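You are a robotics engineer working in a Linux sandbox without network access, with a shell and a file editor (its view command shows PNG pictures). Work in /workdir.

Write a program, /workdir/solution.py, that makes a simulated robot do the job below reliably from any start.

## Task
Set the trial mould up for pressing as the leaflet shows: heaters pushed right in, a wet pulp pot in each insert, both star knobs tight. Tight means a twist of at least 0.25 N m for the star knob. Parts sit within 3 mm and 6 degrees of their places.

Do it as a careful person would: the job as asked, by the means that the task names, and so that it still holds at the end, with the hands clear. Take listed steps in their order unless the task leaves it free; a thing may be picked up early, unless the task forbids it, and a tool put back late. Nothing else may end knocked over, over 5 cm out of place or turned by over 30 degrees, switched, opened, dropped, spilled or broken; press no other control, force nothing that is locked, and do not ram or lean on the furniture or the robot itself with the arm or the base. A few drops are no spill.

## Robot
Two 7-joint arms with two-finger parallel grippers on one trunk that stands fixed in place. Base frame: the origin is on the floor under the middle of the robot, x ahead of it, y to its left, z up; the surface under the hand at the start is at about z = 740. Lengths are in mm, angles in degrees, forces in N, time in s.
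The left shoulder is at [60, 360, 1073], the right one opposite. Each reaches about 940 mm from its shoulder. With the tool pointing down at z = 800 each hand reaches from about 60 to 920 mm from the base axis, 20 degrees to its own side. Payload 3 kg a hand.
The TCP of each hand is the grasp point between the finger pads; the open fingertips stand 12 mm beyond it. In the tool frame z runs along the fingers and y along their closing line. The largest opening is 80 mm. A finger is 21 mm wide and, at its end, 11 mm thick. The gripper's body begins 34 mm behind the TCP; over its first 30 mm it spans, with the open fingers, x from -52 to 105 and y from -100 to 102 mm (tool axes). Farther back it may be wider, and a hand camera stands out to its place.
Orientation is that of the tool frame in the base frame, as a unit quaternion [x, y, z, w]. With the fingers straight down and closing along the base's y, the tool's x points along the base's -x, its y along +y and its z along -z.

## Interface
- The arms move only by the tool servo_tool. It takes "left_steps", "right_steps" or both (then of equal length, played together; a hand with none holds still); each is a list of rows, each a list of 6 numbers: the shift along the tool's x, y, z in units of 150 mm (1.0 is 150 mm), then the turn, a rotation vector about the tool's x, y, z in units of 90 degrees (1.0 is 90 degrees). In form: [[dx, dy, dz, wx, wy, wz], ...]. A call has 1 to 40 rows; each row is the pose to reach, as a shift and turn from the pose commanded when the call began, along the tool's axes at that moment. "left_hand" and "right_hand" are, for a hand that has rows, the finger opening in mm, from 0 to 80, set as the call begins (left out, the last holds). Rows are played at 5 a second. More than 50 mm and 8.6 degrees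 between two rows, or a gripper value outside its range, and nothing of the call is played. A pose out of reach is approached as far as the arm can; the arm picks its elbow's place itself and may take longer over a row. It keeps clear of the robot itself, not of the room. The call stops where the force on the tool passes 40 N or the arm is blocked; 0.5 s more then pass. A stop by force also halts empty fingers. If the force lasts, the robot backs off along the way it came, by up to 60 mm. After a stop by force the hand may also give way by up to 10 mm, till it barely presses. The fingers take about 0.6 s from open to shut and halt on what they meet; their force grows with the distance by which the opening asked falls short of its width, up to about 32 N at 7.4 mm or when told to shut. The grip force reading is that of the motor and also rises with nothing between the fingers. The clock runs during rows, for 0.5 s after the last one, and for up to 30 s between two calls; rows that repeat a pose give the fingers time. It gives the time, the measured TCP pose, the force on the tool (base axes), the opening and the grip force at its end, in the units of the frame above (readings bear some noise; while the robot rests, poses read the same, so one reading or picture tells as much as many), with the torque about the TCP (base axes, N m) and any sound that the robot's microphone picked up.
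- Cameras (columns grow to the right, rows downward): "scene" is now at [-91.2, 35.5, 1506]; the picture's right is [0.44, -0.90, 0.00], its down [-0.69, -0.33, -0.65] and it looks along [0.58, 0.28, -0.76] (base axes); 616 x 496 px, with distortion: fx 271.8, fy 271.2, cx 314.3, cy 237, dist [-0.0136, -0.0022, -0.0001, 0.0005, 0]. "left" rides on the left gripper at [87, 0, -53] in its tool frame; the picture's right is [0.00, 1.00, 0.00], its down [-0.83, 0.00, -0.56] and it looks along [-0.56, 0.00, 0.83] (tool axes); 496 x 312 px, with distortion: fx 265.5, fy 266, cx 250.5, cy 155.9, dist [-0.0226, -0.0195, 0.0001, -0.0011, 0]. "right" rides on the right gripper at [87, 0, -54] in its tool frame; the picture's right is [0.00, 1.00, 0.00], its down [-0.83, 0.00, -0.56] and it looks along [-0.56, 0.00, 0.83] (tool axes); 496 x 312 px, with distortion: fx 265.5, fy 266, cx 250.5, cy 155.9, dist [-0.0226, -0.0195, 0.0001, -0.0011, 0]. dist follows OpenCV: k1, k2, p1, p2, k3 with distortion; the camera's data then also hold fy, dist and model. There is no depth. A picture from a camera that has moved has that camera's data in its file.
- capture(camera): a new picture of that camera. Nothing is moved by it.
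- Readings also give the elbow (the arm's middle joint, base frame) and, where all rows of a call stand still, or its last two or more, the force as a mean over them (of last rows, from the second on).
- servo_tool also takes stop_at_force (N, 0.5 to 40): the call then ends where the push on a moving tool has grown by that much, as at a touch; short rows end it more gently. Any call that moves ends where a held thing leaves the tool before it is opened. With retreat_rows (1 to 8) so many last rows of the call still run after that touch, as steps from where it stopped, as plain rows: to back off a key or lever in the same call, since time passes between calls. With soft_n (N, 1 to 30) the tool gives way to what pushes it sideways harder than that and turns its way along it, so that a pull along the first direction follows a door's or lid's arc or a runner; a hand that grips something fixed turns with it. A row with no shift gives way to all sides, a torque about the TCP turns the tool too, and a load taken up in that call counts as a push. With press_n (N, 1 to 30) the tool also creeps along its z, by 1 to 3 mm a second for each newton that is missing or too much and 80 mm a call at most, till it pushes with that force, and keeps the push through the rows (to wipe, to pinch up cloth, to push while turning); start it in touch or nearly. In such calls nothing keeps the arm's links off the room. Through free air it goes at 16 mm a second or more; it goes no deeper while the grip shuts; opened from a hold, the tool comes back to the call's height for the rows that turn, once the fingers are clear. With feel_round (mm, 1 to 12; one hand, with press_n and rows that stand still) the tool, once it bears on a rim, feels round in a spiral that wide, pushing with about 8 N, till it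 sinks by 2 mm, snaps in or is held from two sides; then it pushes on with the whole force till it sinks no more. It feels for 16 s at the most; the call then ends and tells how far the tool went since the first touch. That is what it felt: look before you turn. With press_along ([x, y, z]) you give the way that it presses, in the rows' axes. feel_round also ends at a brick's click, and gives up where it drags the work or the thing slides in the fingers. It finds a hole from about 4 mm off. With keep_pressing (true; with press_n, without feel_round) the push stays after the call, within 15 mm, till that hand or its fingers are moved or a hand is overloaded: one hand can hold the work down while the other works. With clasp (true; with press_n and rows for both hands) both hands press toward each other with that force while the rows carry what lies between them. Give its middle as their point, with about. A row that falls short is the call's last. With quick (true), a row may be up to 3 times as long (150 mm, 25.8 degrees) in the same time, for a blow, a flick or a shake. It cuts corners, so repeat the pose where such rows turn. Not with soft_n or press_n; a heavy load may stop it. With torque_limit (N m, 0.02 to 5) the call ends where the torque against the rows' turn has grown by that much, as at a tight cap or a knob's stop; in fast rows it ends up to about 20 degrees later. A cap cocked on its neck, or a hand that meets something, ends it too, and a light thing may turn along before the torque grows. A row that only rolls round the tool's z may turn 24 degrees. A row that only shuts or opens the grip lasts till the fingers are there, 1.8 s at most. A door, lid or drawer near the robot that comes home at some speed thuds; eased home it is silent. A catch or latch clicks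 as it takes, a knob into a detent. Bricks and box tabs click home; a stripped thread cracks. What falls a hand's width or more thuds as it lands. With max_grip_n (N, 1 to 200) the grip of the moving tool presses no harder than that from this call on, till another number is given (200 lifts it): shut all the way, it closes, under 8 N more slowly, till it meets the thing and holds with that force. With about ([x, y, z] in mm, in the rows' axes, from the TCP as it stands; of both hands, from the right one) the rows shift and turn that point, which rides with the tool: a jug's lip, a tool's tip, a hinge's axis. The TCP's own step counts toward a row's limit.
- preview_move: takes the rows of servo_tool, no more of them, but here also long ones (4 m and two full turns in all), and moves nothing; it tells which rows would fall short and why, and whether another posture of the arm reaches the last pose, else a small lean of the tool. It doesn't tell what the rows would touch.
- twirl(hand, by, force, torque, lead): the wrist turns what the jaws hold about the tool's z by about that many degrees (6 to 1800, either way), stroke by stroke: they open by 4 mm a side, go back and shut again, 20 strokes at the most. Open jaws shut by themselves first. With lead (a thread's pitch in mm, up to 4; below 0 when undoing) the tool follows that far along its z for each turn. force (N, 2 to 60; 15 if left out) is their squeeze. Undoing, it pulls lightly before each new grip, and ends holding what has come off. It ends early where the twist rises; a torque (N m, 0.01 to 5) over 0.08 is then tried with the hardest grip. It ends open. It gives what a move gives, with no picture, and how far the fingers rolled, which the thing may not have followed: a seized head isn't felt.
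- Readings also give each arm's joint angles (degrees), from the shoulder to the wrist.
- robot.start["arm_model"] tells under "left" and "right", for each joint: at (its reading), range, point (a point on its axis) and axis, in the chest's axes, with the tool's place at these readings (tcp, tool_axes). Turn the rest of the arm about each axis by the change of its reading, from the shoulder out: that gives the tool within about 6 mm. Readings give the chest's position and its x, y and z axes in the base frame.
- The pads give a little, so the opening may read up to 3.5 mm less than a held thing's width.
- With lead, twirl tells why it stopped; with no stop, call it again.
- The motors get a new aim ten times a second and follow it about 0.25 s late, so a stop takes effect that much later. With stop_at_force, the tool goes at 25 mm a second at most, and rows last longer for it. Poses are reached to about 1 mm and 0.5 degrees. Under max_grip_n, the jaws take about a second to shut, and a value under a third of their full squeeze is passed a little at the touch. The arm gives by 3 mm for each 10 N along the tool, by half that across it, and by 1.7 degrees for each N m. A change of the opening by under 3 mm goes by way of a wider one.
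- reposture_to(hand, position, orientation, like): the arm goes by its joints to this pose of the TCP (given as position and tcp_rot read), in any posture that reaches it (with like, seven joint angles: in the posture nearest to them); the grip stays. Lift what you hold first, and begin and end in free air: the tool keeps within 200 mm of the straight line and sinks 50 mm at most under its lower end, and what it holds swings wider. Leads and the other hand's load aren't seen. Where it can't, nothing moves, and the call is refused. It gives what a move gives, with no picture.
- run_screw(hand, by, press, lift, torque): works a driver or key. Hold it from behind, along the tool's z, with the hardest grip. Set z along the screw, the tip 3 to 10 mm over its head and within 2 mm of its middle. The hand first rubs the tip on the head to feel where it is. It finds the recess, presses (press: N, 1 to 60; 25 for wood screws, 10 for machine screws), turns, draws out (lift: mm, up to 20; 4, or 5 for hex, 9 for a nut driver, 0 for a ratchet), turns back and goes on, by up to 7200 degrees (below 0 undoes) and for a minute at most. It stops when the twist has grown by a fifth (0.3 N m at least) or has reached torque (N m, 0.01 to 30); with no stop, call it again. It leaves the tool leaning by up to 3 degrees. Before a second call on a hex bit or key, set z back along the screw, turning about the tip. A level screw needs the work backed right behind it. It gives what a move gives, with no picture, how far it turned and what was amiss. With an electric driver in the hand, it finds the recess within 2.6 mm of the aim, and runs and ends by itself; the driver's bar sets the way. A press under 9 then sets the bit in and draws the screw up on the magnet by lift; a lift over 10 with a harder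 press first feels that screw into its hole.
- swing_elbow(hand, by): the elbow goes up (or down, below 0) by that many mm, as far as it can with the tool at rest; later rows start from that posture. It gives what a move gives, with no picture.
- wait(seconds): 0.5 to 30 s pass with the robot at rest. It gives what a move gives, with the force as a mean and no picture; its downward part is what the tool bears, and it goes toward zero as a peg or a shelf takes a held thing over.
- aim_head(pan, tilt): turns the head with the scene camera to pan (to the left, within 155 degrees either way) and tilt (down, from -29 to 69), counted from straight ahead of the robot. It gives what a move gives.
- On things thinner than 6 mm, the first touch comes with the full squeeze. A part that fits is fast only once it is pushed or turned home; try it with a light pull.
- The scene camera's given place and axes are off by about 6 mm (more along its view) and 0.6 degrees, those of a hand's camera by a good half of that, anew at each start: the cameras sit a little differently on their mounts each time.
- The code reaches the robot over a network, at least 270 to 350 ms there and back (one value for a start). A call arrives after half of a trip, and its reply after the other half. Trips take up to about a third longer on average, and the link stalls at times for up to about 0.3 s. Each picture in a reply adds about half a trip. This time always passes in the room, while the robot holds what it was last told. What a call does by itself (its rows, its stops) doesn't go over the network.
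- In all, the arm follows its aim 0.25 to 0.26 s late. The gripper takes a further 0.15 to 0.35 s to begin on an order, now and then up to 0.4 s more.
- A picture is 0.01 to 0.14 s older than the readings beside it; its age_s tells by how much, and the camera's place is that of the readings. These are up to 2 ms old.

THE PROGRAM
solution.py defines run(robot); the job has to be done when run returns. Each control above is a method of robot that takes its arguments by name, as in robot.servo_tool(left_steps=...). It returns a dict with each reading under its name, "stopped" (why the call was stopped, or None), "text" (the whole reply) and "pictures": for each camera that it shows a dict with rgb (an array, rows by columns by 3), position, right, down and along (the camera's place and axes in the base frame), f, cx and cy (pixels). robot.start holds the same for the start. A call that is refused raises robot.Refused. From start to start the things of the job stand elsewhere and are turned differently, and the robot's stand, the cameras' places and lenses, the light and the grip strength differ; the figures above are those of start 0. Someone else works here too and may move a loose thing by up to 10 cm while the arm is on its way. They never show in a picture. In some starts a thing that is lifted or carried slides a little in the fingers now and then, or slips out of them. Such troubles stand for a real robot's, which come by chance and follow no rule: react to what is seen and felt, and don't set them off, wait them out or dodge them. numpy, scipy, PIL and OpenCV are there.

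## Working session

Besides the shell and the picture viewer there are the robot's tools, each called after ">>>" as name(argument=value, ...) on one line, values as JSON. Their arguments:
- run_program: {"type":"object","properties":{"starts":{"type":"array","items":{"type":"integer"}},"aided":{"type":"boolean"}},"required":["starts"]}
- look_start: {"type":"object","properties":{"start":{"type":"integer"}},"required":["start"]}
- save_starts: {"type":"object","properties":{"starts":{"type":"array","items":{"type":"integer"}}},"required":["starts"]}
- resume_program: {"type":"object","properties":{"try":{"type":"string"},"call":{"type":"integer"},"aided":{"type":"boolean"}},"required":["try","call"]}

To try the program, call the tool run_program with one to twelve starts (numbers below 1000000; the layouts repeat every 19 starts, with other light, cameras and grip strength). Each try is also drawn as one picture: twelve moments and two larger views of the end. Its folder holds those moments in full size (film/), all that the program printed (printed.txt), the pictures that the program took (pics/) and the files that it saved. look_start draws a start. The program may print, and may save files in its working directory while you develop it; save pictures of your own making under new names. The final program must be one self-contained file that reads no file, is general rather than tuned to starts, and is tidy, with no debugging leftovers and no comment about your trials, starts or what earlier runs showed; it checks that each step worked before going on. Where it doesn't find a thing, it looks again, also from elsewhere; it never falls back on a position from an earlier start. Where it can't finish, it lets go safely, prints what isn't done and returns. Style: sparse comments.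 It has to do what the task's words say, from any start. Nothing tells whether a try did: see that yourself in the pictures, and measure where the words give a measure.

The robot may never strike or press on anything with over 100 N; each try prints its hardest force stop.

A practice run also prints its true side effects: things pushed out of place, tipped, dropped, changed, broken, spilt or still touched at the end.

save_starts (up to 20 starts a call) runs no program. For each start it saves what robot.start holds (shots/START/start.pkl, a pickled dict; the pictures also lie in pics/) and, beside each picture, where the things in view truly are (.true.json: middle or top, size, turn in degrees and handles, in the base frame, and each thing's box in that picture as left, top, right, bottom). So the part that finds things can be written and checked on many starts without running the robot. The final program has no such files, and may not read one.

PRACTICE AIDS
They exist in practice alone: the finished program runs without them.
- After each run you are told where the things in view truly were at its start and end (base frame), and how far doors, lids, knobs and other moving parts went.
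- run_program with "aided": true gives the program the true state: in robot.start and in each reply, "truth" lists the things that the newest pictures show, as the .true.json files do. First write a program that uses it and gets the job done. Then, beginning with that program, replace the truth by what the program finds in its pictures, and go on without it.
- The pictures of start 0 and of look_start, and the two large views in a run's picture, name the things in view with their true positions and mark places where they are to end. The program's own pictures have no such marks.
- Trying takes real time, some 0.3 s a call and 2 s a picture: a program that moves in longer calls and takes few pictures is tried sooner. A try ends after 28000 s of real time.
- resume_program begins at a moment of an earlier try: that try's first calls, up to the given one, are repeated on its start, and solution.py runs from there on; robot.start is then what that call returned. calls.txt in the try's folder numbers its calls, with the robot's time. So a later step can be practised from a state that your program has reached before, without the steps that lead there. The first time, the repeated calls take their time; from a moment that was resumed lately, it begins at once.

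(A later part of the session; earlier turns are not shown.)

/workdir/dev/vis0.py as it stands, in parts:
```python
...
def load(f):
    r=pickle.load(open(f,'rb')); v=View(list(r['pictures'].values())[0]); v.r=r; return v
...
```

View /workdir/start0/pics/000_scene.png

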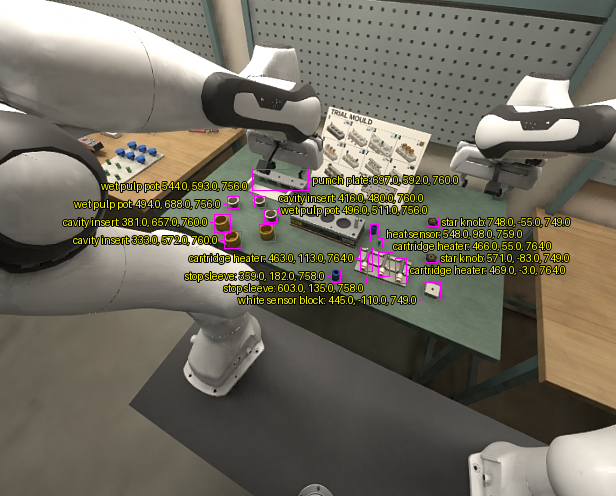

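```bash
cd /workdir && cat dev/ex8.py dev/ex9.py; for d in runs/01[0-1]*; do echo == $d; cut -c1-230 $d/printed.txt | grep -v "^   TRUE" | head -50; done | head -120
```

```text
def run(robot):
    b=Bot(robot); X,Y=505,100
    def see(h,name,what): return b.truth(b.snap(h,name),what)
    def near(t,c): return V(*min(t,key=lambda q:np.hypot(q[0][0]-c[0],q[0][1]-c[1]))[0])
    b.move('right',[450,-500,1000],ori())
    h='left'
    b.move(h,[500,200,950],ori()); b.move(h,[450,228,900]); b.rep(h,[400,228,900],ori())
    for k,(x,y,off) in enumerate(((354,228,0),(324,374,1.5),(393,568,3))):
        c=V(x,y,771); t=V(X,Y+64*(k-1),809)
        b.move(h,c+[0,0,60],ori(0),grip=72); b.move(h,c,hold=1); b.move(h,grip=0,hold=4,tag='grip insert'); b.move(h,d=V(0,0,10),step=5); b.move(h,c+[0,0,125],step=25,hold=1)
        b.move(h,t+[0,0,87],ori(-90),step=30); b.rep(h,t+[0,off,40],ori(-90)); b.move(h,t+[0,off,20],hold=2); see(h,f'ins_above{k}','cavity insert')
        b.move(h,t+[0,off,-6],step=3,stop_at_force=8,tag='insert in'); see(h,f'ins_in{k}','cavity insert')
        if b.cmd[h][0][2]>t[2]+4:
            b.move(h,hold=1,press_n=12,feel_round=5,tag='feel'); see(h,f'ins_feel{k}','cavity insert')
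        b.move(h,d=V(0,0,-10),step=2,stop_at_force=20,tag='insert push')
        b.move(h,grip=66,hold=3); b.move(h,d=V(0,0,82)); see(h,f'ins_done{k}','cavity insert')
    for k,(x,y,f) in enumerate(((486,283,4),(396,370,4),(393,453,4))):
        c=V(x,y,777); t=V(X,Y+64*(k-1),826)
        b.move(h,c+[0,0,122],ori(-90),grip=64); b.rep(h,c+[0,0,30],ori(-90)); b.move(h,c,hold=1); b.move(h,grip=0,hold=8,max_grip_n=f,tag='grip pot'); b.move(h,c+[0,0,122],hold=1); see(h,f'pot_grip{k}','wet pulp pot')
        b.move(h,t+[0,0,74],ori(-90)); b.move(h,t+[0,1.5*k,30],hold=2); see(h,f'pot_above{k}','wet pulp pot')
        b.move(h,t+[0,1.5*k,-3],step=4,stop_at_force=3,tag='pot in'); see(h,f'pot_in{k}','wet pulp pot')
        b.move(h,grip=64,hold=5); b.move(h,d=V(0,0,70),max_grip_n=200); see(h,f'pot_done{k}','wet pulp pot')
    for k,(x,y) in enumerate(((360,118),(543,-74))):
        c=V(x,y,771); t=V(X,Y+110*(1-2*k),821)
        b.move(h,c+[0,0,129],ori(-90),grip=45); b.rep(h,c+[0,0,30],ori(-90)); b.move(h,c,hold=1); b.move(h,grip=0,hold=4,tag='grip sleeve'); b.move(h,c+[0,0,129],hold=1)
        b.move(h,t+[0,0,79],ori(-90)); b.move(h,t+[0,2.5*k,62],hold=2); see(h,f'sl_above{k}','stop sleeve')
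        b.move(h,t+[0,2.5*k,-4],step=4,stop_at_force=8,tag='sleeve in'); see(h,f'sl_in{k}','stop sleeve')
        if b.cmd[h][0][2]>t[2]+4:
            b.move(h,hold=1,press_n=10,feel_round=5,tag='feel'); see(h,f'sl_feel{k}','stop sleeve')
            b.move(h,t+[0,0,-4]+(b.cmd[h][0]-t)*[1,1,0],step=4,stop_at_force=8,tag='sleeve in')
        b.move(h,grip=45,hold=3); b.move(h,d=V(0,0,80))
    c=V(615,397,783)
    b.move(h,c+[0,0,117],ori(-70),grip=70); b.rep(h,c+[0,0,40],ori(-70)); see(h,'plate0','punch plate'); b.move(h,c,step=10,stop_at_force=5,hold=1); b.move(h,grip=0,hold=4,tag='grip plate'); see(h,'plate1','punch plate'); b.move(h,d=V(0,0,10),step=5); b.move(h,c+[0,0,125],step=25,hold=1,tag='lift plate'); see(h,'plate2','punch plate')
    t=V(X,Y,831)
    b.move(h,t+[0,0,76],ori(-90),step=30); b.move(h,t+[0,0,34],step=15,hold=2); q=see(h,'plate3','punch plate')
    b.move(h,t+[0,0,-5],step=3,stop_at_force=10,tag='plate in'); see(h,'plate4','punch plate')
    b.move(h,d=V(0,0,-10),step=2,stop_at_force=20,tag='plate push'); see(h,'plate5','punch plate')
    b.move(h,grip=66,hold=3); b.move(h,d=V(0,0,100)); see(h,'plate6','punch plate')
    b.move(h,[450,500,1000],ori())
def run(robot):
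    b=Bot(robot); X,Y=505,100
    def see(h,name,what): return b.truth(b.snap(h,name),what)
    def near(t,c): return V(*min(t,key=lambda q:np.hypot(q[0][0]-c[0],q[0][1]-c[1]))[0])
    h='left'
    b.move(h,[500,300,950],ori()); b.move(h,[450,228,900])
    c=V(354,228,773)
    b.move(h,c+[0,0,60],ori(0),grip=72); b.move(h,c,hold=1); b.move(h,grip=0,hold=4,tag='grip insert')
    for i in range(6): b.move(h,d=V(0,0,-2),hold=1,tag='push')
    b.move(h,grip=72,hold=3); b.move(h,c-[0,0,3]); b.move(h,grip=0,hold=4,tag='grip insert')
    for i in range(3):
        b.move(h,d=V(0,0,40),step=5,tag='lift slow'); see(h,f'a{i}','cavity insert')
    if b.last[h+'_gripper_width']>30:
        b.move(h,c+[0,0,8],step=20,tag='down'); see(h,f'b','cavity insert'); b.move(h,c+[0,0,120],step=25,hold=2,tag='fast up'); see(h,f'c','cavity insert')
    if b.last[h+'_gripper_width']>30:
        b.move(h,c+[0,0,8],step=20); b.move(h,d=V(0,0,-20),step=4,stop_at_force=4)
    b.move(h,grip=72,hold=3); b.move(h,c+[0,0,120])
    c=V(615,397,783)
    b.move(h,c+[0,0,117],ori(-70),grip=70); b.move(h,c,hold=1); b.move(h,grip=0,hold=4,tag='grip plate'); see(h,'plate1','punch plate')
    for i in range(3):
        b.move(h,d=V(0,0,40),step=5,tag='lift slow'); see(h,f'p{i}','punch plate')
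    if b.last[h+'_gripper_width']>30:
        b.move(h,c+[0,0,15],step=20,tag='down'); see(h,f'pb','punch plate'); b.move(h,c+[0,0,120],step=25,hold=2,tag='fast up'); see(h,f'pc','punch plate')
    if b.last[h+'_gripper_width']>30:
        b.move(h,c+[0,0,15],step=20); b.move(h,d=V(0,0,-20),step=4,stop_at_force=4)
    b.move(h,grip=72,hold=3); b.move(h,c+[0,0,120])
== runs/010_start8
1.6  right cmd [ 450. -500. 1000.] d [-0.2  0.6 -0.9] [ 0.1 -0.1  0.1] F [0.2, -0.2, -0.1] T [-0.02, -0.02, 0.01] w 80.0 0.1 
3.4  left cmd [500. 200. 950.] d [-1.1 -0.2 -1. ] [-0.1 -0.2  0. ] F [-0.4, -0.2, -0.5] T [0.01, 0.0, -0.01] w 80.2 0.1 
4.7  left cmd [450. 228. 900.] d [-0.4 -0.7  0.6] [-0.1 -0.1  0. ] F [0.4, 0.3, -0.3] T [0.0, -0.02, 0.0] w 80.2 0.0 
6.0 rep left cmd [400. 228. 900.] d [-1.   0.7  0.3] [ 0.  -0.1  0. ] F [0.4, -0.6, -0.3] T [-0.02, -0.01, 0.04] w 80.2 0.0 
7.7  left cmd [354. 228. 831.] d [-0.5  0.5 -0.6] [0. 0. 0.] F [0.5, 0.6, 0.3] T [-0.02, -0.01, 0.0] w 71.8 0.0 
9.2  left cmd [354. 228. 771.] d [ 0.4  0.1 -0.1] [0. 0. 0.] F [0.3, -0.3, -0.2] T [0.0, -0.02, 0.01] w 71.8 0.1 
11.7 grip insert left cmd [354. 228. 771.] d [ 0.4  0.2 -0.2] [0. 0. 0.] F [0.6, -0.4, -0.8] T [-0.01, 0.0, 0.02] w 51.9 26.8 
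13.0  left cmd [354. 228. 781.] d [0.1 0.6 1. ] [0. 0. 0.] F [-0.1, 0.7, -5.2] T [-0.02, 0.0, 0.01] w 51.9 26.7 
16.0  left cmd [354. 228. 896.] d [-0.4 -0.2 -0.6] [0. 0. 0.] F [0.4, -0.8, -0.4] T [-0.01, -0.03, 0.0] w 0.2 18.7 ['heard: thud', 'stopped in row 6 (left hand): the held thing left the tool; the commanded pose is now the measured
19.3  left cmd [505.  36. 896.] d [-0.3  0.5  0.7] [-0.2  0.2 -0.2] F [0.5, -0.1, 0.2] T [0.02, -0.03, 0.02] w 0.2 18.6 
20.5 rep left cmd [505.  36. 849.] d [ 0.2 -0.4 -0.2] [-0.4  0.1  0.2] F [-0.3, 0.7, 0.4] T [0.0, -0.01, 0.02] w 0.2 18.3 
22.0  left cmd [505.  36. 829.] d [-1.   1.   0.9] [-0.4  0.1  0.2] F [0.5, 0.4, -0.5] T [0.0, 0.0, -0.01] w 0.2 17.7 
25.1 insert in left cmd [505.  36. 803.] d [ 0.6 -0.1  0.8] [-0.4  0.1  0.2] F [0.2, -1.2, 0.0] T [-0.02, -0.02, -0.02] w 0.2 18.7 
27.6 insert push left cmd [505.  36. 793.] d [ 1.  -0.8  8.9] [-1.5 -0.7 -0.3] F [-4.8, 1.7, 17.3] T [-0.79, -0.14, -0.09] w 0.2 18.2 
34.8  left cmd [506.   35.2 801.9] d [-1.3  0.9 -0.3] [-1.5 -0.6 -0.3] F [-5.0, 0.4, 1.6] T [0.0, -0.04, -0.04] w 26.6 0.1 
36.0  left cmd [506.   35.2 883.9] d [ -1.5   1.  -83. ] [-1.1 -0.8 -0.1] F [-0.1, 0.1, -2.1] T [0.05, -0.14, 0.02] w 27.1 0.0 ['stops so far: 1, the hardest at 40 N', 'stopped in row 2 (left hand): the force on the tool passed it
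37.8  left cmd [324. 374. 831.] d [ 184.3 -333.   -25.8] [  0.4  -3.8 -86.5] F [0.7, 0.1, 0.0] T [0.01, 0.0, -0.03] w 26.6 0.1 ['stops so far: 2, the hardest at 42 N', 'stopped in row 2 (left hand): the force on the tool passed it
39.3  left cmd [324. 374. 771.] d [ 140.4 -259.9   35.4] [-1.4 -0.4  0.1] F [0.7, -0.8, 1.3] T [0.09, 0.06, 0.03] w 26.6 0.1 ['stops so far: 3, the hardest at 42 N', 'stopped in row 4 (left hand): the force on the tool passed its 
41.7 grip insert left cmd [464.4 114.1 806.4] d [ 0.3  2.5 -0.2] [-1.2 -0.4  0.1] F [-0.2, 0.2, -0.4] T [-0.02, 0.01, -0.02] w 0.1 21.1 ['stops so far: 3, the hardest at 42 N']
43.2  left cmd [464.4 114.1 816.4] d [-0.1  1.9 -0.9] [-1.2 -0.4  0.1] F [0.3, -0.3, -0.1] T [0.01, -0.03, 0.05] w 0.1 21.4 ['stops so far: 3, the hardest at 42 N']
47.2  left cmd [324. 374. 896.] d [  4.9  -5.2 -10.3] [-1.2 -0.4  0.1] F [0.1, -1.1, -0.1] T [0.0, -0.01, -0.02] w 0.1 20.7 ['left hand out of reach, approached as far as the arm can: row 13 (row 13: joint 4 at its end (1 is at th
50.3  left cmd [505. 100. 896.] d [-0.6 -1.8  7.8] [-1.  -0.5  0.3] F [0.0, -0.7, -0.2] T [0.02, 0.02, 0.01] w 0.1 21.6 ['stops so far: 3, the hardest at 42 N']
51.5 rep left cmd [505.  101.5 849. ] d [ 1.4  0.6 -0.4] [ 0.1  0.1 -0.2] F [-0.4, -0.3, 0.6] T [0.07, 0.01, 0.03] w 0.1 21.1 ['stops so far: 3, the hardest at 42 N']
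53.0  left cmd [505.  101.5 829. ] d [0.2 0.7 0.5] [-0.   0.2 -0.2] F [0.8, 0.2, 0.3] T [0.0, 0.03, -0.02] w 0.1 20.9 ['stops so far: 3, the hardest at 42 N']
56.2 insert in left cmd [505.  101.5 803. ] d [-0.3 -0.2 -0.4] [ 0.1  0.1 -0.2] F [0.2, -0.5, 0.4] T [-0.01, -0.01, -0.02] w 0.1 21.1 ['stops so far: 3, the hardest at 42 N']
58.6 insert push left cmd [505.  101.5 793. ] d [-1.  -0.8 -1.1] [-0.   0.2 -0.2] F [0.3, 0.1, 0.0] T [0.0, -0.01, -0.01] w 0.1 20.9 ['stops so far: 3, the hardest at 42 N']
65.0  left cmd [504.9 101.5 792.9] d [-9.   1.2  0.3] [-0.1  0.7 -0.8] F [-27.1, 4.5, 5.1] T [0.03, 0.2, -0.41] w 26.4 0.0 ['stops so far: 3, the hardest at 42 N']
66.2  left cmd [495.9 102.7 875.2] d [ -0.1   0.2 -81.7] [ 0.1  0.9 -0.8] F [-0.1, 0.3, 0.8] T [-0.02, 0.07, -0.21] w 26.4 0.1 ['stops so far: 4, the hardest at 42 N', 'stopped in row 2 (left hand): the force on the tool passed it
68.1  left cmd [393. 568. 831.] d [ 102.8 -462.6  -37. ] [ -1.1  -0.6 -87.6] F [1.0, -0.9, 0.7] T [0.03, 0.01, 0.27] w 25.5 0.1 ['stops so far: 5, the hardest at 42 N', 'stopped in row 2 (left hand): the force on the tool passed i
69.3  left cmd [393. 568. 771.] d [ 102.1 -461.    24.1] [-0.9 -0.4 -0.2] F [1.1, -3.3, -0.1] T [0.04, 0.01, 0.09] w 24.4 0.2 ['stops so far: 6, the hardest at 42 N', 'stopped in row 2 (left hand): the force on the tool passed its
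71.7 grip insert left cmd [495.1 107.  795.1] d [-0.1  0.5  0. ] [-1.1 -0.4 -0.2] F [-0.4, 0.0, -0.8] T [0.0, -0.04, 0.01] w 0.0 20.3 ['stops so far: 6, the hardest at 42 N']
73.2  left cmd [495.1 107.  805.1] d [-1.2  1.  -0.6] [-1.1 -0.4 -0.2] F [0.5, 0.1, -0.7] T [0.0, 0.01, -0.01] w 0.0 20.5 ['stops so far: 6, the hardest at 42 N']
78.2  left cmd [393. 568. 896.] d [  0.8   2.6 -10.3] [-1.1 -0.5 -0.5] F [-0.1, 0.9, 0.3] T [-0.02, 0.04, 0.05] w 0.0 20.9 ['stops so far: 6, the hardest at 42 N']
82.1  left cmd [505. 164. 896.] d [-0.9 -1.2  9.6] [-1.1 -0.7 -0.3] F [0.2, 0.3, 0.1] T [-0.05, 0.0, 0.03] w 0.0 20.4 ['stops so far: 6, the hardest at 42 N']
83.4 rep left cmd [505. 167. 849.] d [ 0.7  1.  -0.2] [-0.3 -0.  -0. ] F [0.3, 0.4, -0.1] T [-0.01, 0.0, -0.02] w 0.0 21.1 ['stops so far: 6, the hardest at 42 N']
84.9  left cmd [505. 167. 829.] d [ 0.1  0.3 -0.6] [-0.3 -0.  -0. ] F [0.6, -0.6, 0.5] T [0.01, 0.02, 0.0] w 0.0 20.7 ['stops so far: 6, the hardest at 42 N']
88.1 insert in left cmd [505. 167. 803.] d [ 0.8 -0.9  0.5] [-0.3 -0.  -0. ] F [-0.3, 0.5, -0.1] T [-0.04, -0.04, -0.02] w 0.0 20.5 ['stops so far: 6, the hardest at 42 N']
90.4 insert push left cmd [505. 167. 793.] d [-0.6  1.2 -0.1] [-0.3 -0.  -0. ] F [0.7, 0.0, -0.2] T [0.02, -0.01, 0.0] w 0.0 20.9 ['stops so far: 6, the hardest at 42 N']
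96.8  left cmd [505. 167. 793.] d [-6.8  0.8  0.6] [-0.2  0.5 -0.2] F [-21.9, 0.3, 4.5] T [-0.05, -0.02, -0.03] w 27.0 0.0 ['stops so far: 6, the hardest at 42 N']
98.0  left cmd [505. 167. 875.] d [ -6.8   0.8 -81.3] [-0.1  0.6 -0.2] F [1.1, 0.2, 0.0] T [-0.04, 0.04, 0.07] w 26.9 0.1 ['stops so far: 7, the hardest at 42 N', 'stopped in row 2 (left hand): the force on the tool passed its lim
99.7  left cmd [486. 283. 899.] d [  12.  -113.1 -103.4] [-1.   0.6 -0.6] F [5.4, 0.3, 0.1] T [0.0, 0.23, -0.19] w 26.8 0.1 ['stops so far: 8, the hardest at 42 N', 'stopped in row 2 (left hand): the force on the tool passed its l
101.0 rep left cmd [486. 283. 807.] d [  12.  -112.4  -10.1] [-2.1  0.6 -1.6] F [0.9, -2.8, -1.1] T [0.01, -0.04, 0.07] w 26.7 0.1 ['stops so far: 9, the hardest at 42 N', 'stopped (left hand): the force on the tool passed its lim
102.2  left cmd [486. 283. 777.] d [  12.1 -114.2   16.2] [-1.9  0.3 -1.9] F [-5.4, -1.3, 0.6] T [-0.1, -0.31, -0.06] w 26.8 0.1 ['stops so far: 10, the hardest at 42 N', 'stopped in row 2 (left hand): the force on the tool passed
106.9 grip pot left cmd [498.1 168.8 793.2] d [ 0.4  0.3 -1.4] [-2.4  0.4 -1.7] F [-0.4, 0.1, 0.9] T [-0.01, 0.0, 0.02] w 0.0 14.1 ['stops so far: 10, the hardest at 42 N']
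108.2  left cmd [486. 283. 899.] d [  10.3 -102.5  -88.5] [-2.1  0.5 -2.4] F [-1.0, -3.5, -0.4] T [0.1, -0.05, -0.02] w 0.0 14.7 ['stops so far: 11, the hardest at 42 N', 'stopped in row 3 (left hand): the force on the tool passed
110.4  left cmd [505.  36. 900.] d [-6.5  3.2  5.8] [-2.3  0.5 -2.3] F [0.1, -0.1, -0.3] T [-0.03, 0.02, 0.0] w 0.0 14.5 ['stops so far: 11, the hardest at 42 N']
112.1  left cmd [505.  36. 856.] d [-0.4 -2.4 -1.8] [-2.3  0.4 -2.4] F [-0.2, -0.2, -0.6] T [0.04, 0.0, 0.01] w 0.0 14.6 ['stops so far: 11, the hardest at 42 N']
115.2 pot in left cmd [505.  36. 823.] d [-0.5 -2.   0.2] [-2.3  0.4 -2.4] F [0.3, 0.7, 0.5] T [-0.02, 0.02, 0.01] w 0.0 15.2 ['stops so far: 11, the hardest at 42 N']
118.4  left cmd [504.8  35.3 823.1] d [-0.4 -1.4  0.3] [-2.3  0.4 -2.4] F [-0.8, -0.3, -0.1] T [0.01, 0.0, 0.01] w 64.4 0.1 ['stops so far: 11, the hardest at 42 N']
119.6  left cmd [504.8  35.3 893.1] d [0.9 1.7 0.4] [-2.4  0.5 -2.5] F [0.3, 0.5, -0.5] T [-0.03, 0.02, 0.0] w 64.4 0.0 ['stops so far: 11, the hardest at 42 N']
== runs/011_start27
1.7  left cmd [500. 300. 950.] d [-0.9  1.7 -1.7] [-0.2  0.   0. ] F [-0.2, -0.8, -0.2] T [0.03, -0.03, 0.02] w 79.9 0.1 
3.1  left cmd [450. 228. 900.] d [-1.4 -2.1 -0.9] [0.1 0.  0.1] F [0.5, 0.3, 0.5] T [-0.03, -0.01, -0.02] w 79.9 0.1 
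4.5  left cmd [354. 228. 833.] d [-0.7  3.1  0.2] [0.  0.  0.1] F [-1.1, 0.4, -0.1] T [-0.02, 0.0, 0.0] w 72.4 0.0 
5.9  left cmd [354. 228. 773.] d [-0.4 -1.5 -1.1] [0.  0.1 0.1] F [0.9, 0.2, -0.4] T [0.02, 0.01, 0.01] w 72.4 0.1 
8.1 grip insert left cmd [353.9 227.7 772.8] d [-0.3 -1.3 -0.9] [0.  0.1 0. ] F [0.7, -0.6, -0.1] T [-0.03, -0.08, -0.04] w 51.9 28.6 
9.3 push left cmd [353.9 227.7 770.8] d [-0.3 -1.3  1.1] [0.  0.1 0.1] F [-1.6, 0.5, 6.2] T [-0.02, 0.05, 0.01] w 51.9 29.5 
10.5 push left cmd [353.9 227.7 768.8] d [-0.3 -1.3  3. ] [0.  0.1 0.1] F [-0.3, 0.2, 7.9] T [0.05, 0.03, 0.03] w 51.9 29.7 
11.7 push left cmd [353.9 227.7 766.8] d [ 0.5 -0.8  6.2] [ 0.  -0.1  0.1] F [-3.2, 1.2, 15.6] T [0.26, -0.01, 0.05] w 51.9 29.0 
12.9 push left cmd [353.9 227.7 764.8] d [ 0.3 -1.2  5.1] [ 0.  -0.1  0.1] F [-3.8, 4.6, 15.5] T [0.25, 0.01, 0.06] w 51.9 29.1 
14.1 push left cmd [353.9 227.7 762.8] d [ 0.8 -0.9  5.1] [ 0.  -0.1  0.2] F [-2.0, 1.3, 16.1] T [0.04, 0.0, 0.03] w 51.8 28.9 
15.3 push left cmd [353.9 227.7 760.8] d [ 0.8 -0.9  7.1] [ 0.  -0.1  0.1] F [-2.5, 3.7, 20.9] T [0.06, 0.05, 0.0] w 51.8 29.3 
18.2  left cmd [353.9 227.7 760.8] d [ 0.9 -1.3  7.1] [0. 0. 0.] F [-0.9, -0.4, -1.1] T [0.0, -0.01, 0.01] w 71.6 0.2 
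19.2  left cmd [354. 228. 770.] d [-0.1 -0.6 -0.5] [0. 0. 0.] F [-0.1, -0.5, 0.6] T [-0.04, 0.01, -0.01] w 71.6 0.0 
21.4 grip insert left cmd [354.  227.9 769.9] d [ 0.1 -0.4 -0.2] [0. 0. 0.] F [0.7, 1.7, -0.6] T [-0.02, -0.04, 0.04] w 51.8 28.9 
23.8 lift slow left cmd [354.  227.9 809.9] d [-0.2  0.  -0.5] [0. 0. 0.] F [-0.4, -0.3, -5.4] T [0.0, -0.01, 0.0] w 51.8 28.9 
26.7 lift slow left cmd [354.  227.9 849.8] d [ 1.5 -2.6  0.7] [0. 0. 0.] F [0.2, 0.3, -5.2] T [0.04, 0.0, 0.0] w 51.8 29.0 
29.5 lift slow left cmd [354.1 227.6 889.9] d [ 0.5 -1.2  0.9] [0.1 0.1 0. ] F [-0.3, -0.3, -4.5] T [-0.01, -0.02, -0.02] w 51.8 29.1 
32.0 down left cmd [354. 228. 781.] d [ 1.  -0.5  0.4] [0. 0. 0.] F [0.6, -0.1, -4.9] T [0.01, -0.02, -0.02] w 51.8 29.2 
34.6 fast up left cmd [354. 228. 893.] d [ 0.  -0.9  0.4] [0.1 0.  0. ] F [0.1, 0.1, -4.1] T [-0.02, -0.03, 0.01] w 51.8 29.0 
37.1  left cmd [354. 228. 781.] d [-2.  -0.7 -0.6] [0. 0. 0.] F [0.2, -0.1, -5.7] T [-0.02, 0.0, -0.01] w 51.8 29.3 
38.8  left cmd [353.8 227.9 761. ] d [ 0.8  0.6 10.1] [0.1 0.1 0. ] F [-0.3, 0.8, -5.3] T [-0.03, -0.01, -0.02] w 51.8 29.2 ["stopped in row 5 (left hand): the force on the tool changed by as much as was asked; the commanded pose 
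40.8  left cmd [354.6 228.5 771.1] d [ 0.3  0.3 -0.2] [0. 0. 0.] F [0.0, 0.6, 0.5] T [0.01, -0.01, 0.0] w 71.6 0.0 
42.2  left cmd [354. 228. 893.] d [ 0.7 -0.2  0. ] [ 0.  -0.1  0. ] F [0.5, 0.6, 0.2] T [-0.03, 0.0, 0.02] w 71.6 0.2 
45.0  left cmd [615. 397. 900.] d [-2.1  0.7 -0.2] [-0.3  0.  -0. ] F [0.1, 0.0, 0.5] T [-0.01, -0.03, 0.02] w 69.7 0.1 
46.6  left cmd [615. 397. 783.] d [-2.9 -0.5 -1. ] [-0.3  0.  -0. ] F [-0.1, -0.7, -0.2] T [0.06, -0.03, 0.01] w 69.7 0.1 
48.9 grip plate left cmd [614.3 396.9 782.8] d [-2.3 -0.4 -0.5] [-0.2  0.1 -0. ] F [0.8, -0.2, 0.8] T [-0.02, 0.0, 0.05] w 47.9 29.0 
52.7 lift slow left cmd [614.3 396.9 822.8] d [-0.1 -0.2 -0.5] [-0.2 -0.3 -0. ] F [1.0, 0.0, -0.4] T [-0.03, -0.01, 0.03] w 0.0 22.5 ['stopped in row 8 (left hand): the held thing left the tool; the commanded pose is now the measu
55.6 lift slow left cmd [614.2 396.7 862.2] d [-1.   1.2 -1.4] [-0.2 -0.3 -0. ] F [-0.3, -0.5, -0.3] T [0.02, 0.0, 0.02] w 0.0 22.5 
58.5 lift slow left cmd [613.7 397.3 901.5] d [ 1.3 -1.   1. ] [-0.2 -0.3 -0. ] F [0.5, 0.6, -0.8] T [-0.01, -0.01, 0.0] w 0.0 21.9 
61.1  left cmd [614.1 397.  901.8] d [ 1.  -0.7  0.6] [-0.2 -0.3 -0. ] F [0.9, -0.2, -0.8] T [0.0, -0.03, 0.01] w 71.6 0.0 
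62.1  left cmd [615. 397. 903.] d [ 0.2 -0.5 -0.6] [-0.2 -0.3 -0. ] F [-0.4, 0.6, -0.2] T [-0.01, 0.0, 0.02] w 71.6 0.0 
== runs/011_start8
1.9  left cmd [500. 300. 950.] d [-2.   1.2  0.4] [-0.1 -0.1 -0.1] F [-0.3, -0.1, 0.8] T [0.03, 0.0, -0.01] w 80.2 0.0 
3.4  left cmd [450. 228. 900.] d [ 0.8 -0.4 -0.7] [ 0.1 -0.1  0. ] F [0.0, 0.2, -0.5] T [-0.02, -0.01, -0.04] w 80.2 0.1 
4.8  left cmd [354. 228. 833.] d [ 0.1 -0.8  0.1] [ 0.  -0.1 -0.1] F [-0.3, 0.3, 0.7] T [0.0, -0.02, 0.02] w 72.2 0.0 
6.3  left cmd [354. 228. 773.] d [-0.4 -1.5 -0.6] [ 0.   0.  -0.1] F [0.5, -0.7, -0.4] T [0.02, 0.01, 0.02] w 72.2 0.1 
8.7 grip insert left cmd [353.9 227.7 772.9] d [-0.3 -1.1 -0.5] [ 0.   0.  -0.1] F [-0.6, 0.5, -0.2] T [0.01, -0.02, 0.01] w 51.8 27.3 
10.0 push left cmd [353.9 227.7 770.9] d [-0.3 -1.1  1.5] [ 0.   0.  -0.1] F [0.1, 0.3, 6.9] T [-0.02, 0.06, -0.03] w 51.8 26.9 
11.2 push left cmd [353.9 227.7 768.9] d [-0.3 -1.1  3.4] [ 0.  -0.1 -0.1] F [-2.7, 2.6, 12.0] T [-0.08, 0.07, 0.03] w 51.8 27.3 
12.5 push left cmd [353.9 227.7 766.9] d [-0.8 -1.8  6.1] [ 0.  -0.1  0.1] F [-1.8, 1.8, 14.5] T [0.17, -0.06, 0.02] w 51.8 26.5 
13.8 push left cmd [353.9 227.7 764.9] d [-0.7 -1.2  5.5] [ 0.  -0.2  0.2] F [-0.8, 0.8, 16.3] T [0.2, -0.04, 0.04] w 51.8 27.4 
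15.1 push left cmd [353.9 227.7 762.9] d [-0.3 -1.4  4.8] [ 0.  -0.2  0.1] F [-1.8, 0.9, 17.9] T [0.17, 0.01, 0.07] w 51.8 27.1 
16.4 push left cmd [353.9 227.7 760.9] d [ 0.9 -0.7  7.8] [ 0.  -0.2  0.1] F [-3.4, 0.9, 21.4] T [0.07, 0.08, 0.05] w 51.7 26.6 
19.4  left cmd [353.9 227.7 760.9] d [ 1.  -0.8  7.8] [ 0.  -0.2  0. ] F [-0.1, -0.7, 0.1] T [0.03, 0.01, 0.0] w 71.7 0.1 
20.4  left cmd [354. 228. 770.] d [-0.6  0.   0.6] [ 0.  -0.2  0. ] F [-0.4, -0.4, -0.3] T [0.01, 0.01, 0.0] w 71.7 0.0 
22.7 grip insert left cmd [353.9 228.  770.1] d [-0.3 -0.3  0.5] [ 0.   0.  -0.1] F [0.5, -0.1, 0.4] T [0.01, 0.0, 0.01] w 52.0 27.2 
25.1 lift slow left cmd [353.9 228.  810.1] d [-0.8 -0.5 -0.3] [ 0.   0.1 -0.1] F [-0.1, -0.8, -5.0] T [-0.02, 0.01, -0.01] w 52.0 27.0 
28.1 lift slow left cmd [353.8 227.9 850.1] d [-0.6 -0.4  0.8] [ 0.   0.1 -0.1] F [0.0, 0.1, -5.3] T [-0.02, 0.01, 0.02] w 52.0 27.0 
31.1 lift slow left cmd [353.7 227.9 890.2] d [-2.  -0.9 -0.4] [ 0.   0.1 -0.1] F [-0.6, 0.0, -5.1] T [-0.01, 0.04, 0.02] w 52.0 26.3 
33.6 down left cmd [354. 228. 781.] d [0.4 0.1 0.8] [ 0.   0.  -0.1] F [0.6, -0.2, -4.1] T [0.02, -0.04, -0.02] w 52.0 27.4 
36.4 fast up left cmd [354. 228. 893.] d [ 0.7 -0.3 -0.9] [ 0.   0.1 -0.1] F [-0.1, 0.4, -5.2] T [-0.02, -0.03, 0.0] w 52.0 27.4 
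39.0  left cmd [354. 228. 781.] d [-1.3  0.4 -0.3] [ 0.   0.1 -0.1] F [-0.4, -1.0, -4.4] T [-0.01, 0.04, 0.02] w 52.0 26.8 
40.8  left cmd [353.9 228.  761. ] d [-0.6  0.4  8.8] [ 0.   0.1 -0.1] F [-2.3, 1.7, 2.9] T [0.15, 0.09, 0.01] w 52.0 26.9 ["stopped in row 5 (left hand): the force on the tool changed by as much as was asked; the commanded pose n
42.9  left cmd [353.3 228.4 769.8] d [0. 0. 0.] [ 0.   0.1 -0.1] F [-0.3, 0.0, 0.4] T [0.0, 0.0, 0.03] w 71.7 0.1 
44.3  left cmd [354. 228. 893.] d [-1.3 -0.2 -0.1] [ 0.   0.  -0.1] F [-0.4, -0.5, -0.1] T [0.0, 0.03, -0.02] w 71.7 0.2 
47.0  left cmd [615. 397. 900.] d [ 1.2 -0.4 -0.2] [-0.   0.2 -0.2] F [-0.1, 0.5, 0.8] T [0.04, -0.01, 0.03] w 70.0 0.1 
48.6  left cmd [615. 397. 783.] d [0.5 0.8 1.7] [ 0.1 -0.3  0.3] F [0.0, 0.1, -0.2] T [0.0, 0.03, -0.01] w 70.0 0.0 
50.9 grip plate left cmd [615.1 397.2 783.4] d [-0.1  0.3  1.2] [ 0.  -0.2  0.2] F [-0.9, 0.1, 0.4] T [-0.24, -0.02, -0.2] w 47.9 27.1 
54.5 lift slow left cmd [615.1 397.2 823.4] d [-0.4  0.1  0.3] [-0.1 -0.2  0.2] F [-0.3, 0.0, 0.4] T [0.0, 0.02, 0.01] w 0.0 21.2 ['stopped in row 8 (left hand): the held thing left the tool; the commanded pose is now the measured
57.4 lift slow left cmd [614.7 397.3 863.7] d [ 0.1 -0.6  1.6] [-0.1 -0.2  0.2] F [-0.5, -0.7, 0.0] T [0.0, -0.03, 0.04] w 0.0 21.2 
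60.4 lift slow left cmd [614.8 397.  904.5] d [-0.8 -0.2 -0.3] [-0.1 -0.2  0.2] F [0.2, -1.7, -0.1] T [-0.02, 0.03, -0.02] w 0.0 20.8 
63.3  left cmd [614.5 396.9 904.4] d [-0.5 -0.2 -0.5] [-0.1 -0.2  0.2] F [0.0, 0.6, -0.5] T [0.03, 0.0, 0.02] w 72.3 0.1 
64.4  left cmd [615. 397. 903.] d [-0.3  0.6 -0.3] [-0.1 -0.2  0.2] F [-0.4, -0.2, 0.0] T [-0.02, 0.02, 0.0] w 72.3 0.0 
```

```bash
cd /workdir && cat tmp/t4.py; python3 - <<'E'
import pickle
d=pickle.load(open('runs/020_start20/v003.pkl','rb'))
print(d['truth'] and d['truth'][:3])
E
ls shots/0 shots/0/pics
```

```text
exec(open('dev/ld.py').read()); exec(src('a','b','c','d','e'))
np.set_printoptions(precision=1,suppress=True,linewidth=200)
ims=[]
for s in range(19,29):
    V,T=cached(f'020_start{s}')
    for v in V: v.set_tint(v.tint)
    t0=time.time(); B=Bench(); B.locate_base(V); B.rebuild(V); pickle.dump(B,open(f'tmp/B{s}.pkl','wb'))
    out=[]
    for p in B.parts:
        k=p.kind; c=B.cloud(p,k in ROUND); g=p.place+k.grip*EZ
        Y=[p.yaw] if k is HEATER else [p.yaw,p.yaw+180] if k is PLATE else range(-180,180,10)
        cl=[clearance(c,g,y,0,hand_boxes(k.opening)) for y in Y]; out.append(f'{k.name[:3]}{max(cl):.0f}')
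    lanes=[[(p.kind.name,round(c)) for p in B.parts if p.kind is not HEATER for c in [min(clearance(p.top(),B.base.point(x,y,764),0,0,hand_boxes(36,HEATER)) for x in range(-140,-70,10))] if c<12] for y in POCKETS]
    lc=[round(min(clearance(B.clutter,B.base.point(x,y,764),0,0,hand_boxes(36,HEATER)) for x in range(-140,-70,10))) for y in POCKETS]
    print(s,round(time.time()-t0),len(B.parts),B.leaflet[0][:2]-B.base.centre[:2],B.leaflet[1],' '.join(out),lanes,lc)
    im=np.zeros(B.free.shape+(3,),np.uint8); im[B.free]=(0,80,0)
    def put(P,c):
        ij=np.rint((P[:,:2]-B.grid.points[0,0,:2])/4).astype(int); ok=((ij>=0)&(ij<im.shape[:2])).all(1); im[ij[ok,0],ij[ok,1]]=c
    put(B.clutter,(200,200,200)); put(B.wall,(255,0,255)); put(B.base.top(),(0,150,255))
    for p in B.parts: put(p.top(),(255,255,0))
    put(B.free_spots(INSERT,vec(500,0,740)),(0,200,0))
    ims.append(cv2.resize(im[::-1,::-1],None,fx=1.6,fy=1.6,interpolation=cv2.INTER_NEAREST))
save(ims[:9],3)
[{'name': 'cartridge heater', 'centre': [536.0, -7.0, 764.0], 'size': [18.0, 18.0, 96.0], 'yaw': -55.0, 'tilt': 90, 'foot_top_z': [754.0, 774.0]}, {'name': 'cavity insert', 'centre': [461.0, 432.0, 760.0], 'size': [52.0, 52.0, 40.0], 'yaw': -23.0, 'tilt': 0, 'foot_top_z': [740.0, 780.0]}, {'name': 'wet pulp pot', 'centre': [475.0, 312.0, 756.0], 'size': [48.0, 48.0, 32.0], 'yaw': -50.0, 'tilt': 0, 'foot_top_z': [740.0, 772.0]}]
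shots/0:
pics
start.pkl

shots/0/pics:
000_left.json
000_left.png
000_left.true.json
000_right.json
000_right.png
000_right.true.json
000_scene.json
000_scene.png
000_scene.true.json
```

```bash
cd /workdir && cat dev/ex7.py; cut -c1-200 runs/009_start8/printed.txt | head -70
```

```text
def V(*a): return np.array(a,float)
def run(robot):
    b=Bot(robot); X,Y=505,100
    def see(h,name,what): return b.truth(b.snap(h,name),what)
    def near(t,c): return V(*min(t,key=lambda q:np.hypot(q[0][0]-c[0],q[0][1]-c[1]))[0])
    b.move('right',[450,-500,1000],ori())
    h='left'
    b.move(h,[500,300,950],ori()); 
    p,R=b.look('right',[500,300,1000],380,90,45); b.move('right',p,R,hold=2); b.snap('right','side0')
    b.move(h,[500,300,950],ori(-90),hold=2); b.snap('right','side1')
    b.move('right',[450,-500,1000],ori())
    b.move(h,[400,228,900],ori())
    c=V(354,228,760)
    for z in (768,772,775,778):
        b.move(h,[c[0],c[1],800],ori(0),grip=72); b.move(h,[c[0],c[1],z],hold=1); b.move(h,grip=0,hold=4,tag=f'grip insert {z}')
        b.move(h,d=V(0,0,12),step=4,hold=4,tag='lift'); see(h,f'ins{z}','cavity insert'); b.move(h,d=V(0,0,8),step=8,hold=6,tag='lift');  see(h,f'insb{z}','cavity insert')
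        b.move(h,d=V(0,0,-22),step=4,stop_at_force=4); b.move(h,grip=72,hold=3); c=near(see(h,'x','cavity insert'),c)
    b.move(h,d=V(0,0,50))
    for k,(x,y,z,f) in enumerate(((486,283,772,4),(396,370,776,4),(393,453,780,4),(393,453,768,10),(393,453,768,200))):
        c=V(x,y,z)
        b.move(h,c+[0,0,50],ori(-90),grip=64); b.move(h,c,hold=1); b.move(h,grip=0,hold=8,max_grip_n=f,tag=f'grip pot {z} {f}'); see(h,f'pot_a{k}','wet pulp pot'); b.move(h,d=V(0,0,12),step=4,hold=6,tag='lift'); see(h,f'pot_b{k}','wet pulp pot')
        b.move(h,d=V(0,0,-12),step=4,hold=1); b.move(h,grip=64,hold=6,tag='open'); b.move(h,d=V(0,0,50)); see(h,f'pot_c{k}','wet pulp pot')
1.6  right cmd [ 450. -500. 1000.] d [-0.2  0.6 -0.9] [ 0.1 -0.1  0.1] F [0.2, -0.2, -0.1] T [-0.02, -0.02, 0.01] w 80.0 0.1 
3.6  left cmd [500. 300. 950.] d [-0.8 -0.5 -0.7] [-0.1 -0.2  0. ] F [-0.1, -0.5, -0.5] T [0.05, 0.02, -0.01] w 80.2 0.1 
7.7  right cmd [ 500.    26.1 1094.4] d [ 0.2 -0.6  1.3] [-0.  -0.  -0.1] F [0.2, 0.6, -0.8] T [0.03, -0.01, 0.0] w 80.0 0.1 
11.9  left cmd [500. 300. 950.] d [-0.6 -1.1  0.9] [0.1 0.2 0.2] F [0.6, 0.3, -0.4] T [0.0, 0.01, 0.02] w 80.2 0.2 
15.9  right cmd [ 450. -500. 1000.] d [-0.2 -1.1 -0.4] [ 0.6  0.1 -0.1] F [-0.8, -0.2, -0.6] T [0.02, 0.0, 0.02] w 80.0 0.0 
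19.1  left cmd [400. 228. 900.] d [-0.8 -1.  -0.1] [-0.2 -0.3  0.2] F [-0.1, 0.2, -0.4] T [0.03, -0.01, -0.01] w 80.2 0.0 
20.6  left cmd [354. 228. 800.] d [-1.6  0.1  1.9] [-0.1 -0.2  0.1] F [-0.1, -0.9, -0.5] T [0.04, -0.03, -0.01] w 71.9 0.1 
21.9  left cmd [354. 228. 768.] d [-0.9 -0.6 -1.6] [-0.1 -0.1  0.1] F [0.1, 0.7, 0.3] T [0.02, -0.01, 0.0] w 71.9 0.1 
24.3 grip insert 768 left cmd [353.8 227.9 767.7] d [-0.8 -0.5 -1.4] [-0.1 -0.1  0.1] F [-0.8, 0.8, 0.3] T [0.03, 0.05, 0.03] w 51.7 27.4 
26.6 lift left cmd [353.8 227.9 779.7] d [ 0.1  0.7 -0.3] [-0.1 -0.1  0.1] F [0.0, 0.4, -5.7] T [0.02, -0.02, -0.02] w 51.7 26.8 
   TRUE cavity insert [([354.0, 229.0, 772.0], 20.0, 0), ([324.0, 374.0, 760.0], 86.0, 0), ([393.0, 568.0, 760.0], -122.0, 0)]
29.4 lift left cmd [353.8 228.  787.6] d [-0.6  1.4  0.5] [-0.1 -0.1  0.1] F [-1.1, 0.2, -4.3] T [-0.05, 0.0, -0.02] w 51.7 26.8 
   TRUE cavity insert [([354.0, 229.0, 781.0], 20.0, 0), ([324.0, 374.0, 760.0], 86.0, 0), ([393.0, 568.0, 760.0], -122.0, 0)]
32.3  left cmd [353.7 228.2 765.7] d [0.6 0.8 2.5] [-0.1 -0.1  0.1] F [-0.1, -0.3, -5.7] T [0.01, 0.01, 0.0] w 51.7 27.2 ["stopped in row 6 (left hand): the force on the tool changed by as much as was
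34.4  left cmd [354.3 229.  768.2] d [-1.  -1.3 -1.5] [-0.1 -0.1  0.1] F [0.3, 0.5, 0.0] T [0.03, 0.03, 0.0] w 71.8 0.0 
   TRUE cavity insert [([353.0, 228.0, 760.0], 20.0, 0), ([324.0, 374.0, 760.0], 86.0, 0), ([393.0, 568.0, 760.0], -122.0, 0)]
36.0  left cmd [353. 228. 800.] d [-1.9 -0.4 -1.2] [-0.1 -0.1  0.1] F [0.6, -0.2, -0.6] T [-0.05, -0.02, -0.01] w 71.8 0.1 
37.2  left cmd [353. 228. 772.] d [ 0.9 -0.7 -1.9] [-0.1 -0.1  0.1] F [-0.4, 0.6, 0.2] T [-0.03, 0.01, 0.0] w 71.8 0.1 
39.5 grip insert 772 left cmd [353.3 227.8 771.4] d [ 0.5 -0.5 -1.3] [-0.1 -0.1  0.1] F [-0.3, 0.9, 0.5] T [0.02, 0.07, 0.0] w 51.8 26.8 
41.8 lift left cmd [353.3 227.8 783.4] d [-1.1 -1.   0.6] [-0.1 -0.1  0.1] F [0.1, -0.4, -4.6] T [0.0, -0.01, -0.01] w 51.8 26.7 
   TRUE cavity insert [([353.0, 227.0, 772.0], 20.0, 0), ([324.0, 374.0, 760.0], 86.0, 0), ([393.0, 568.0, 760.0], -122.0, 0)]
44.5 lift left cmd [353.  227.5 791.5] d [-0.2 -0.   0.6] [-0.1 -0.1  0.1] F [-0.1, -0.1, -5.3] T [-0.01, -0.01, 0.01] w 51.8 27.3 
   TRUE cavity insert [([354.0, 227.0, 781.0], 20.0, 0), ([324.0, 374.0, 760.0], 86.0, 0), ([393.0, 568.0, 760.0], -122.0, 0)]
47.5  left cmd [353.  227.5 769.6] d [1.1 0.9 1.7] [-0.1 -0.1  0.1] F [-0.2, -0.5, -3.3] T [-0.01, 0.01, -0.04] w 51.8 26.9 ["stopped in row 6 (left hand): the force on the tool changed by as much as 
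49.5  left cmd [354.1 228.4 771.3] d [-0.5 -0.3 -0.1] [-0.1 -0.1  0.1] F [-0.1, -0.4, -0.2] T [0.01, 0.04, 0.01] w 72.0 0.0 
   TRUE cavity insert [([353.0, 227.0, 760.0], 20.0, 0), ([324.0, 374.0, 760.0], 86.0, 0), ([393.0, 568.0, 760.0], -122.0, 0)]
51.0  left cmd [353. 227. 800.] d [-0.1 -0.9 -1.1] [-0.1 -0.1  0.1] F [1.1, 0.1, 0.1] T [-0.03, 0.04, 0.02] w 72.0 0.3 
52.3  left cmd [353. 227. 775.] d [-0.7 -1.1  0.7] [-0.1 -0.1  0.1] F [-0.1, 0.4, 0.6] T [0.03, 0.01, 0.01] w 72.0 0.0 
54.6 grip insert 775 left cmd [352.8 226.6 775.2] d [-0.5 -0.7  0.5] [-0.1 -0.1  0.1] F [-1.5, 0.6, 1.4] T [0.03, 0.07, 0.01] w 51.9 27.0 
56.9 lift left cmd [352.8 226.6 787.2] d [-0.8 -0.3  0.2] [-0.1 -0.1  0.1] F [0.4, 0.0, -4.4] T [0.0, 0.06, 0.01] w 51.9 27.1 
   TRUE cavity insert [([353.0, 227.0, 772.0], 20.0, 0), ([324.0, 374.0, 760.0], 86.0, 0), ([393.0, 568.0, 760.0], -122.0, 0)]
59.7 lift left cmd [352.6 226.6 795.3] d [-1.2  0.8  1.1] [-0.1 -0.1  0.1] F [0.7, 0.0, -5.2] T [0.0, 0.01, 0.05] w 51.9 26.9 
   TRUE cavity insert [([353.0, 226.0, 781.0], 20.0, 0), ([324.0, 374.0, 760.0], 86.0, 0), ([393.0, 568.0, 760.0], -122.0, 0)]
62.6  left cmd [352.3 226.7 773.5] d [-0.3 -1.3  2.6] [-0.1 -0.1  0.1] F [0.1, 0.6, -4.8] T [0.02, -0.02, 0.02] w 51.9 27.0 ["stopped in row 6 (left hand): the force on the tool changed by as much as 
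64.7  left cmd [352.  225.4 776.1] d [0. 0. 0.] [-0.1 -0.1  0.1] F [0.1, 0.5, 1.0] T [-0.01, 0.03, -0.02] w 71.7 0.0 
   TRUE cavity insert [([353.0, 226.0, 760.0], 20.0, 0), ([324.0, 374.0, 760.0], 86.0, 0), ([393.0, 568.0, 760.0], -122.0, 0)]
66.2  left cmd [353. 226. 800.] d [ 1.   2.2 -1.7] [-0.1 -0.1  0.1] F [-0.4, 0.2, 0.2] T [-0.03, 0.01, 0.0] w 71.7 0.0 
67.6  left cmd [353. 226. 778.] d [-1.3 -0.5  0.4] [-0.1 -0.1  0.1] F [0.3, 0.6, -1.2] T [0.03, -0.02, 0.02] w 71.7 0.0 
69.9 grip insert 778 left cmd [352.6 225.8 778.1] d [-0.9 -0.1  0.3] [-0.1 -0.1  0.1] F [-0.3, -0.4, -0.5] T [-0.04, 0.06, 0.03] w 51.6 26.4 
72.1 lift left cmd [352.6 225.8 790.1] d [-0.4 -0.4 -0. ] [-0.1 -0.1  0.1] F [0.1, -0.7, -4.9] T [-0.01, 0.01, -0.01] w 51.6 27.3 
   TRUE cavity insert [([354.0, 226.0, 771.0], 20.0, 0), ([324.0, 374.0, 760.0], 86.0, 0), ([393.0, 568.0, 760.0], -122.0, 0)]
75.0 lift left cmd [352.5 225.7 798.1] d [ 0.5 -0.2  0.1] [-0.1 -0.1  0.1] F [-0.4, -0.5, -4.0] T [-0.01, 0.01, 0.0] w 51.6 27.0 
   TRUE cavity insert [([354.0, 226.0, 780.0], 20.0, 0), ([324.0, 374.0, 760.0], 86.0, 0), ([393.0, 568.0, 760.0], -122.0, 0)]
77.8  left cmd [352.6 225.7 776.1] d [ 1.4 -0.2  2.1] [-0.1 -0.1  0.1] F [-0.7, 0.3, -4.6] T [-0.02, 0.0, 0.01] w 51.5 26.9 ["stopped in row 6 (left hand): the force on the tool changed by as much as 
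80.1  left cmd [354.  225.5 778.2] d [-2.1 -0.5  0.5] [-0.1 -0.1  0.1] F [1.0, -0.4, 0.4] T [0.02, 0.0, -0.01] w 71.8 0.0 
   TRUE cavity insert [([354.0, 225.0, 760.0], 20.0, 0), ([324.0, 374.0, 760.0], 86.0, 0), ([393.0, 568.0, 760.0], -122.0, 0)]
82.0  left cmd [354.  225.5 828.2] d [-2.  -1.2 -0.4] [-0.1 -0.2  0.1] F [0.3, -0.9, 0.5] T [0.02, -0.01, 0.0] w 71.8 0.2 
85.4  left cmd [486. 283. 822.] d [0.1 1.1 1.1] [ 0.  -0.2 -0. ] F [0.1, -0.2, 0.4] T [0.0, 0.03, -0.01] w 64.0 0.0 
86.9  left cmd [486. 283. 772.] d [-0.5  1.2 -1.6] [ 0.  -0.2 -0. ] F [-0.2, 0.2, -0.6] T [0.01, 0.0, 0.02] w 64.0 0.0 
91.1 grip pot 772 4 left cmd [485.9 283.3 771.6] d [-0.5  1.  -1. ] [ 0.  -0.2 -0. ] F [-0.9, -0.2, 1.2] T [0.03, -0.03, 0.04] w 47.6 4.2 
   TRUE wet pulp pot [([485.0, 284.0, 756.0], 177.0, 0), ([396.0, 370.0, 756.0], -96.0, 0), ([393.0, 453.0, 756.0], -107.0, 0)]
94.3 lift left cmd [485.9 283.3 783.6] d [-0.4 -0.7 -1.1] [ 0.  -0.2 -0. ] F [0.3, 0.4, -0.2] T [0.01, 0.0, -0.03] w 47.6 4.3 
   TRUE wet pulp pot [([486.0, 284.0, 768.0], 177.0, 0), ([396.0, 370.0, 756.0], -96.0, 0), ([393.0, 453.0, 756.0], -107.0, 0)]
96.5  left cmd [485.8 283.2 771.4] d [-0.5 -0.9 -1.5] [ 0.  -0.2 -0. ] F [0.4, -0.3, -0.3] T [-0.03, -0.02, 0.01] w 47.6 4.0 
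99.3 open left cmd [485.7 283.  771.1] d [-0.5 -0.6 -1.3] [ 0.  -0.2 -0. ] F [-0.9, -0.4, -0.7] T [0.01, 0.05, -0.02] w 63.8 0.0 
100.6  left cmd [485.7 283.  821.1] d [-0.1  0.1 -1.2] [ 0.  -0.2  0.2] F [-0.6, -0.3, -0.7] T [-0.03, -0.03, 0.02] w 63.8 0.1 
   TRUE wet pulp pot [([485.0, 283.0, 756.0], 177.0, 0), ([396.0, 370.0, 756.0], -96.0, 0), ([393.0, 453.0, 756.0], -107.0, 0)]
102.7  left cmd [396. 370. 826.] d [-0.8  1.3  0.5] [-0.1 -0.2  0.2] F [-0.6, -0.4, -0.2] T [0.01, 0.02, -0.04] w 63.8 0.1 
104.1  left cmd [396. 370. 776.] d [-0.1 -0.4 -0.4] [ 0.  -0.2 -0. ] F [0.2, 0.2, 0.6] T [-0.02, 0.0, -0.01] w 63.8 0.1 
108.4 grip pot 776 4 left cmd [396. 370. 776.] d [ 0.3 -0.3 -0.3] [ 0.  -0.2 -0. ] F [0.0, -0.1, 0.7] T [-0.03, -0.03, 0.01] w 47.6 4.8 
   TRUE wet pulp pot [([485.0, 283.0, 756.0], 177.0, 0), ([396.0, 370.0, 756.0], -96.0, 0), ([393.0, 453.0, 756.0], -107.0, 0)]
111.6 lift left cmd [396. 370. 788.] d [-1.7 -0.4 -0.6] [ 0.  -0.2 -0. ] F [0.4, 0.3, 0.4] T [-0.01, -0.03, 0.01] w 47.6 4.9 
   TRUE wet pulp pot [([485.0, 283.0, 756.0], 177.0, 0), ([396.0, 371.0, 768.0], -96.0, 0), ([393.0, 453.0, 756.0], -107.0, 0)]
113.8  left cmd [395.8 369.9 775.9] d [ 0.2 -0.3  1.1] [ 0.  -0.2 -0. ] F [0.6, 0.3, -0.6] T [-0.02, -0.04, 0.0] w 47.6 4.9 
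116.3 open left cmd [395.8 369.9 776. ] d [ 0.3 -0.3  1. ] [ 0.  -0.2 -0. ] F [1.0, 0.4, 0.3] T [-0.01, -0.01, -0.01] w 64.3 0.1 
117.7  left cmd [395.8 369.9 826. ] d [-1.7 -1.3 -0.3] [ 0.1 -0.2 -0. ] F [0.0, 0.1, 0.8] T [-0.01, 0.01, -0.02] w 64.3 0.0 
   TRUE wet pulp pot [([485.0, 283.0, 756.0], 177.0, 0), ([395.0, 371.0, 756.0], -96.0, 0), ([393.0, 453.0, 756.0], -107.0, 0)]
119.5  left cmd [393. 453. 830.] d [-0.9  1.1 -0.1] [-0.2 -0.2 -0.1] F [0.2, -0.2, 0.5] T [-0.01, -0.01, 0.01] w 64.3 0.1 
121.0  left cmd [393. 453. 780.] d [-0.6  1.2  0.8] [ 0.1 -0.1 -0. ] F [0.0, -0.1, -0.4] T [0.01, -0.01, 0.0] w 64.3 0.1 
125.6 grip pot 780 4 left cmd [393.  453.1 780.1] d [-0.7  1.   0.8] [ 0.1 -0.1 -0. ] F [-0.1, -0.4, 0.9] T [-0.03, 0.03, 0.01] w 46.6 3.0 
```

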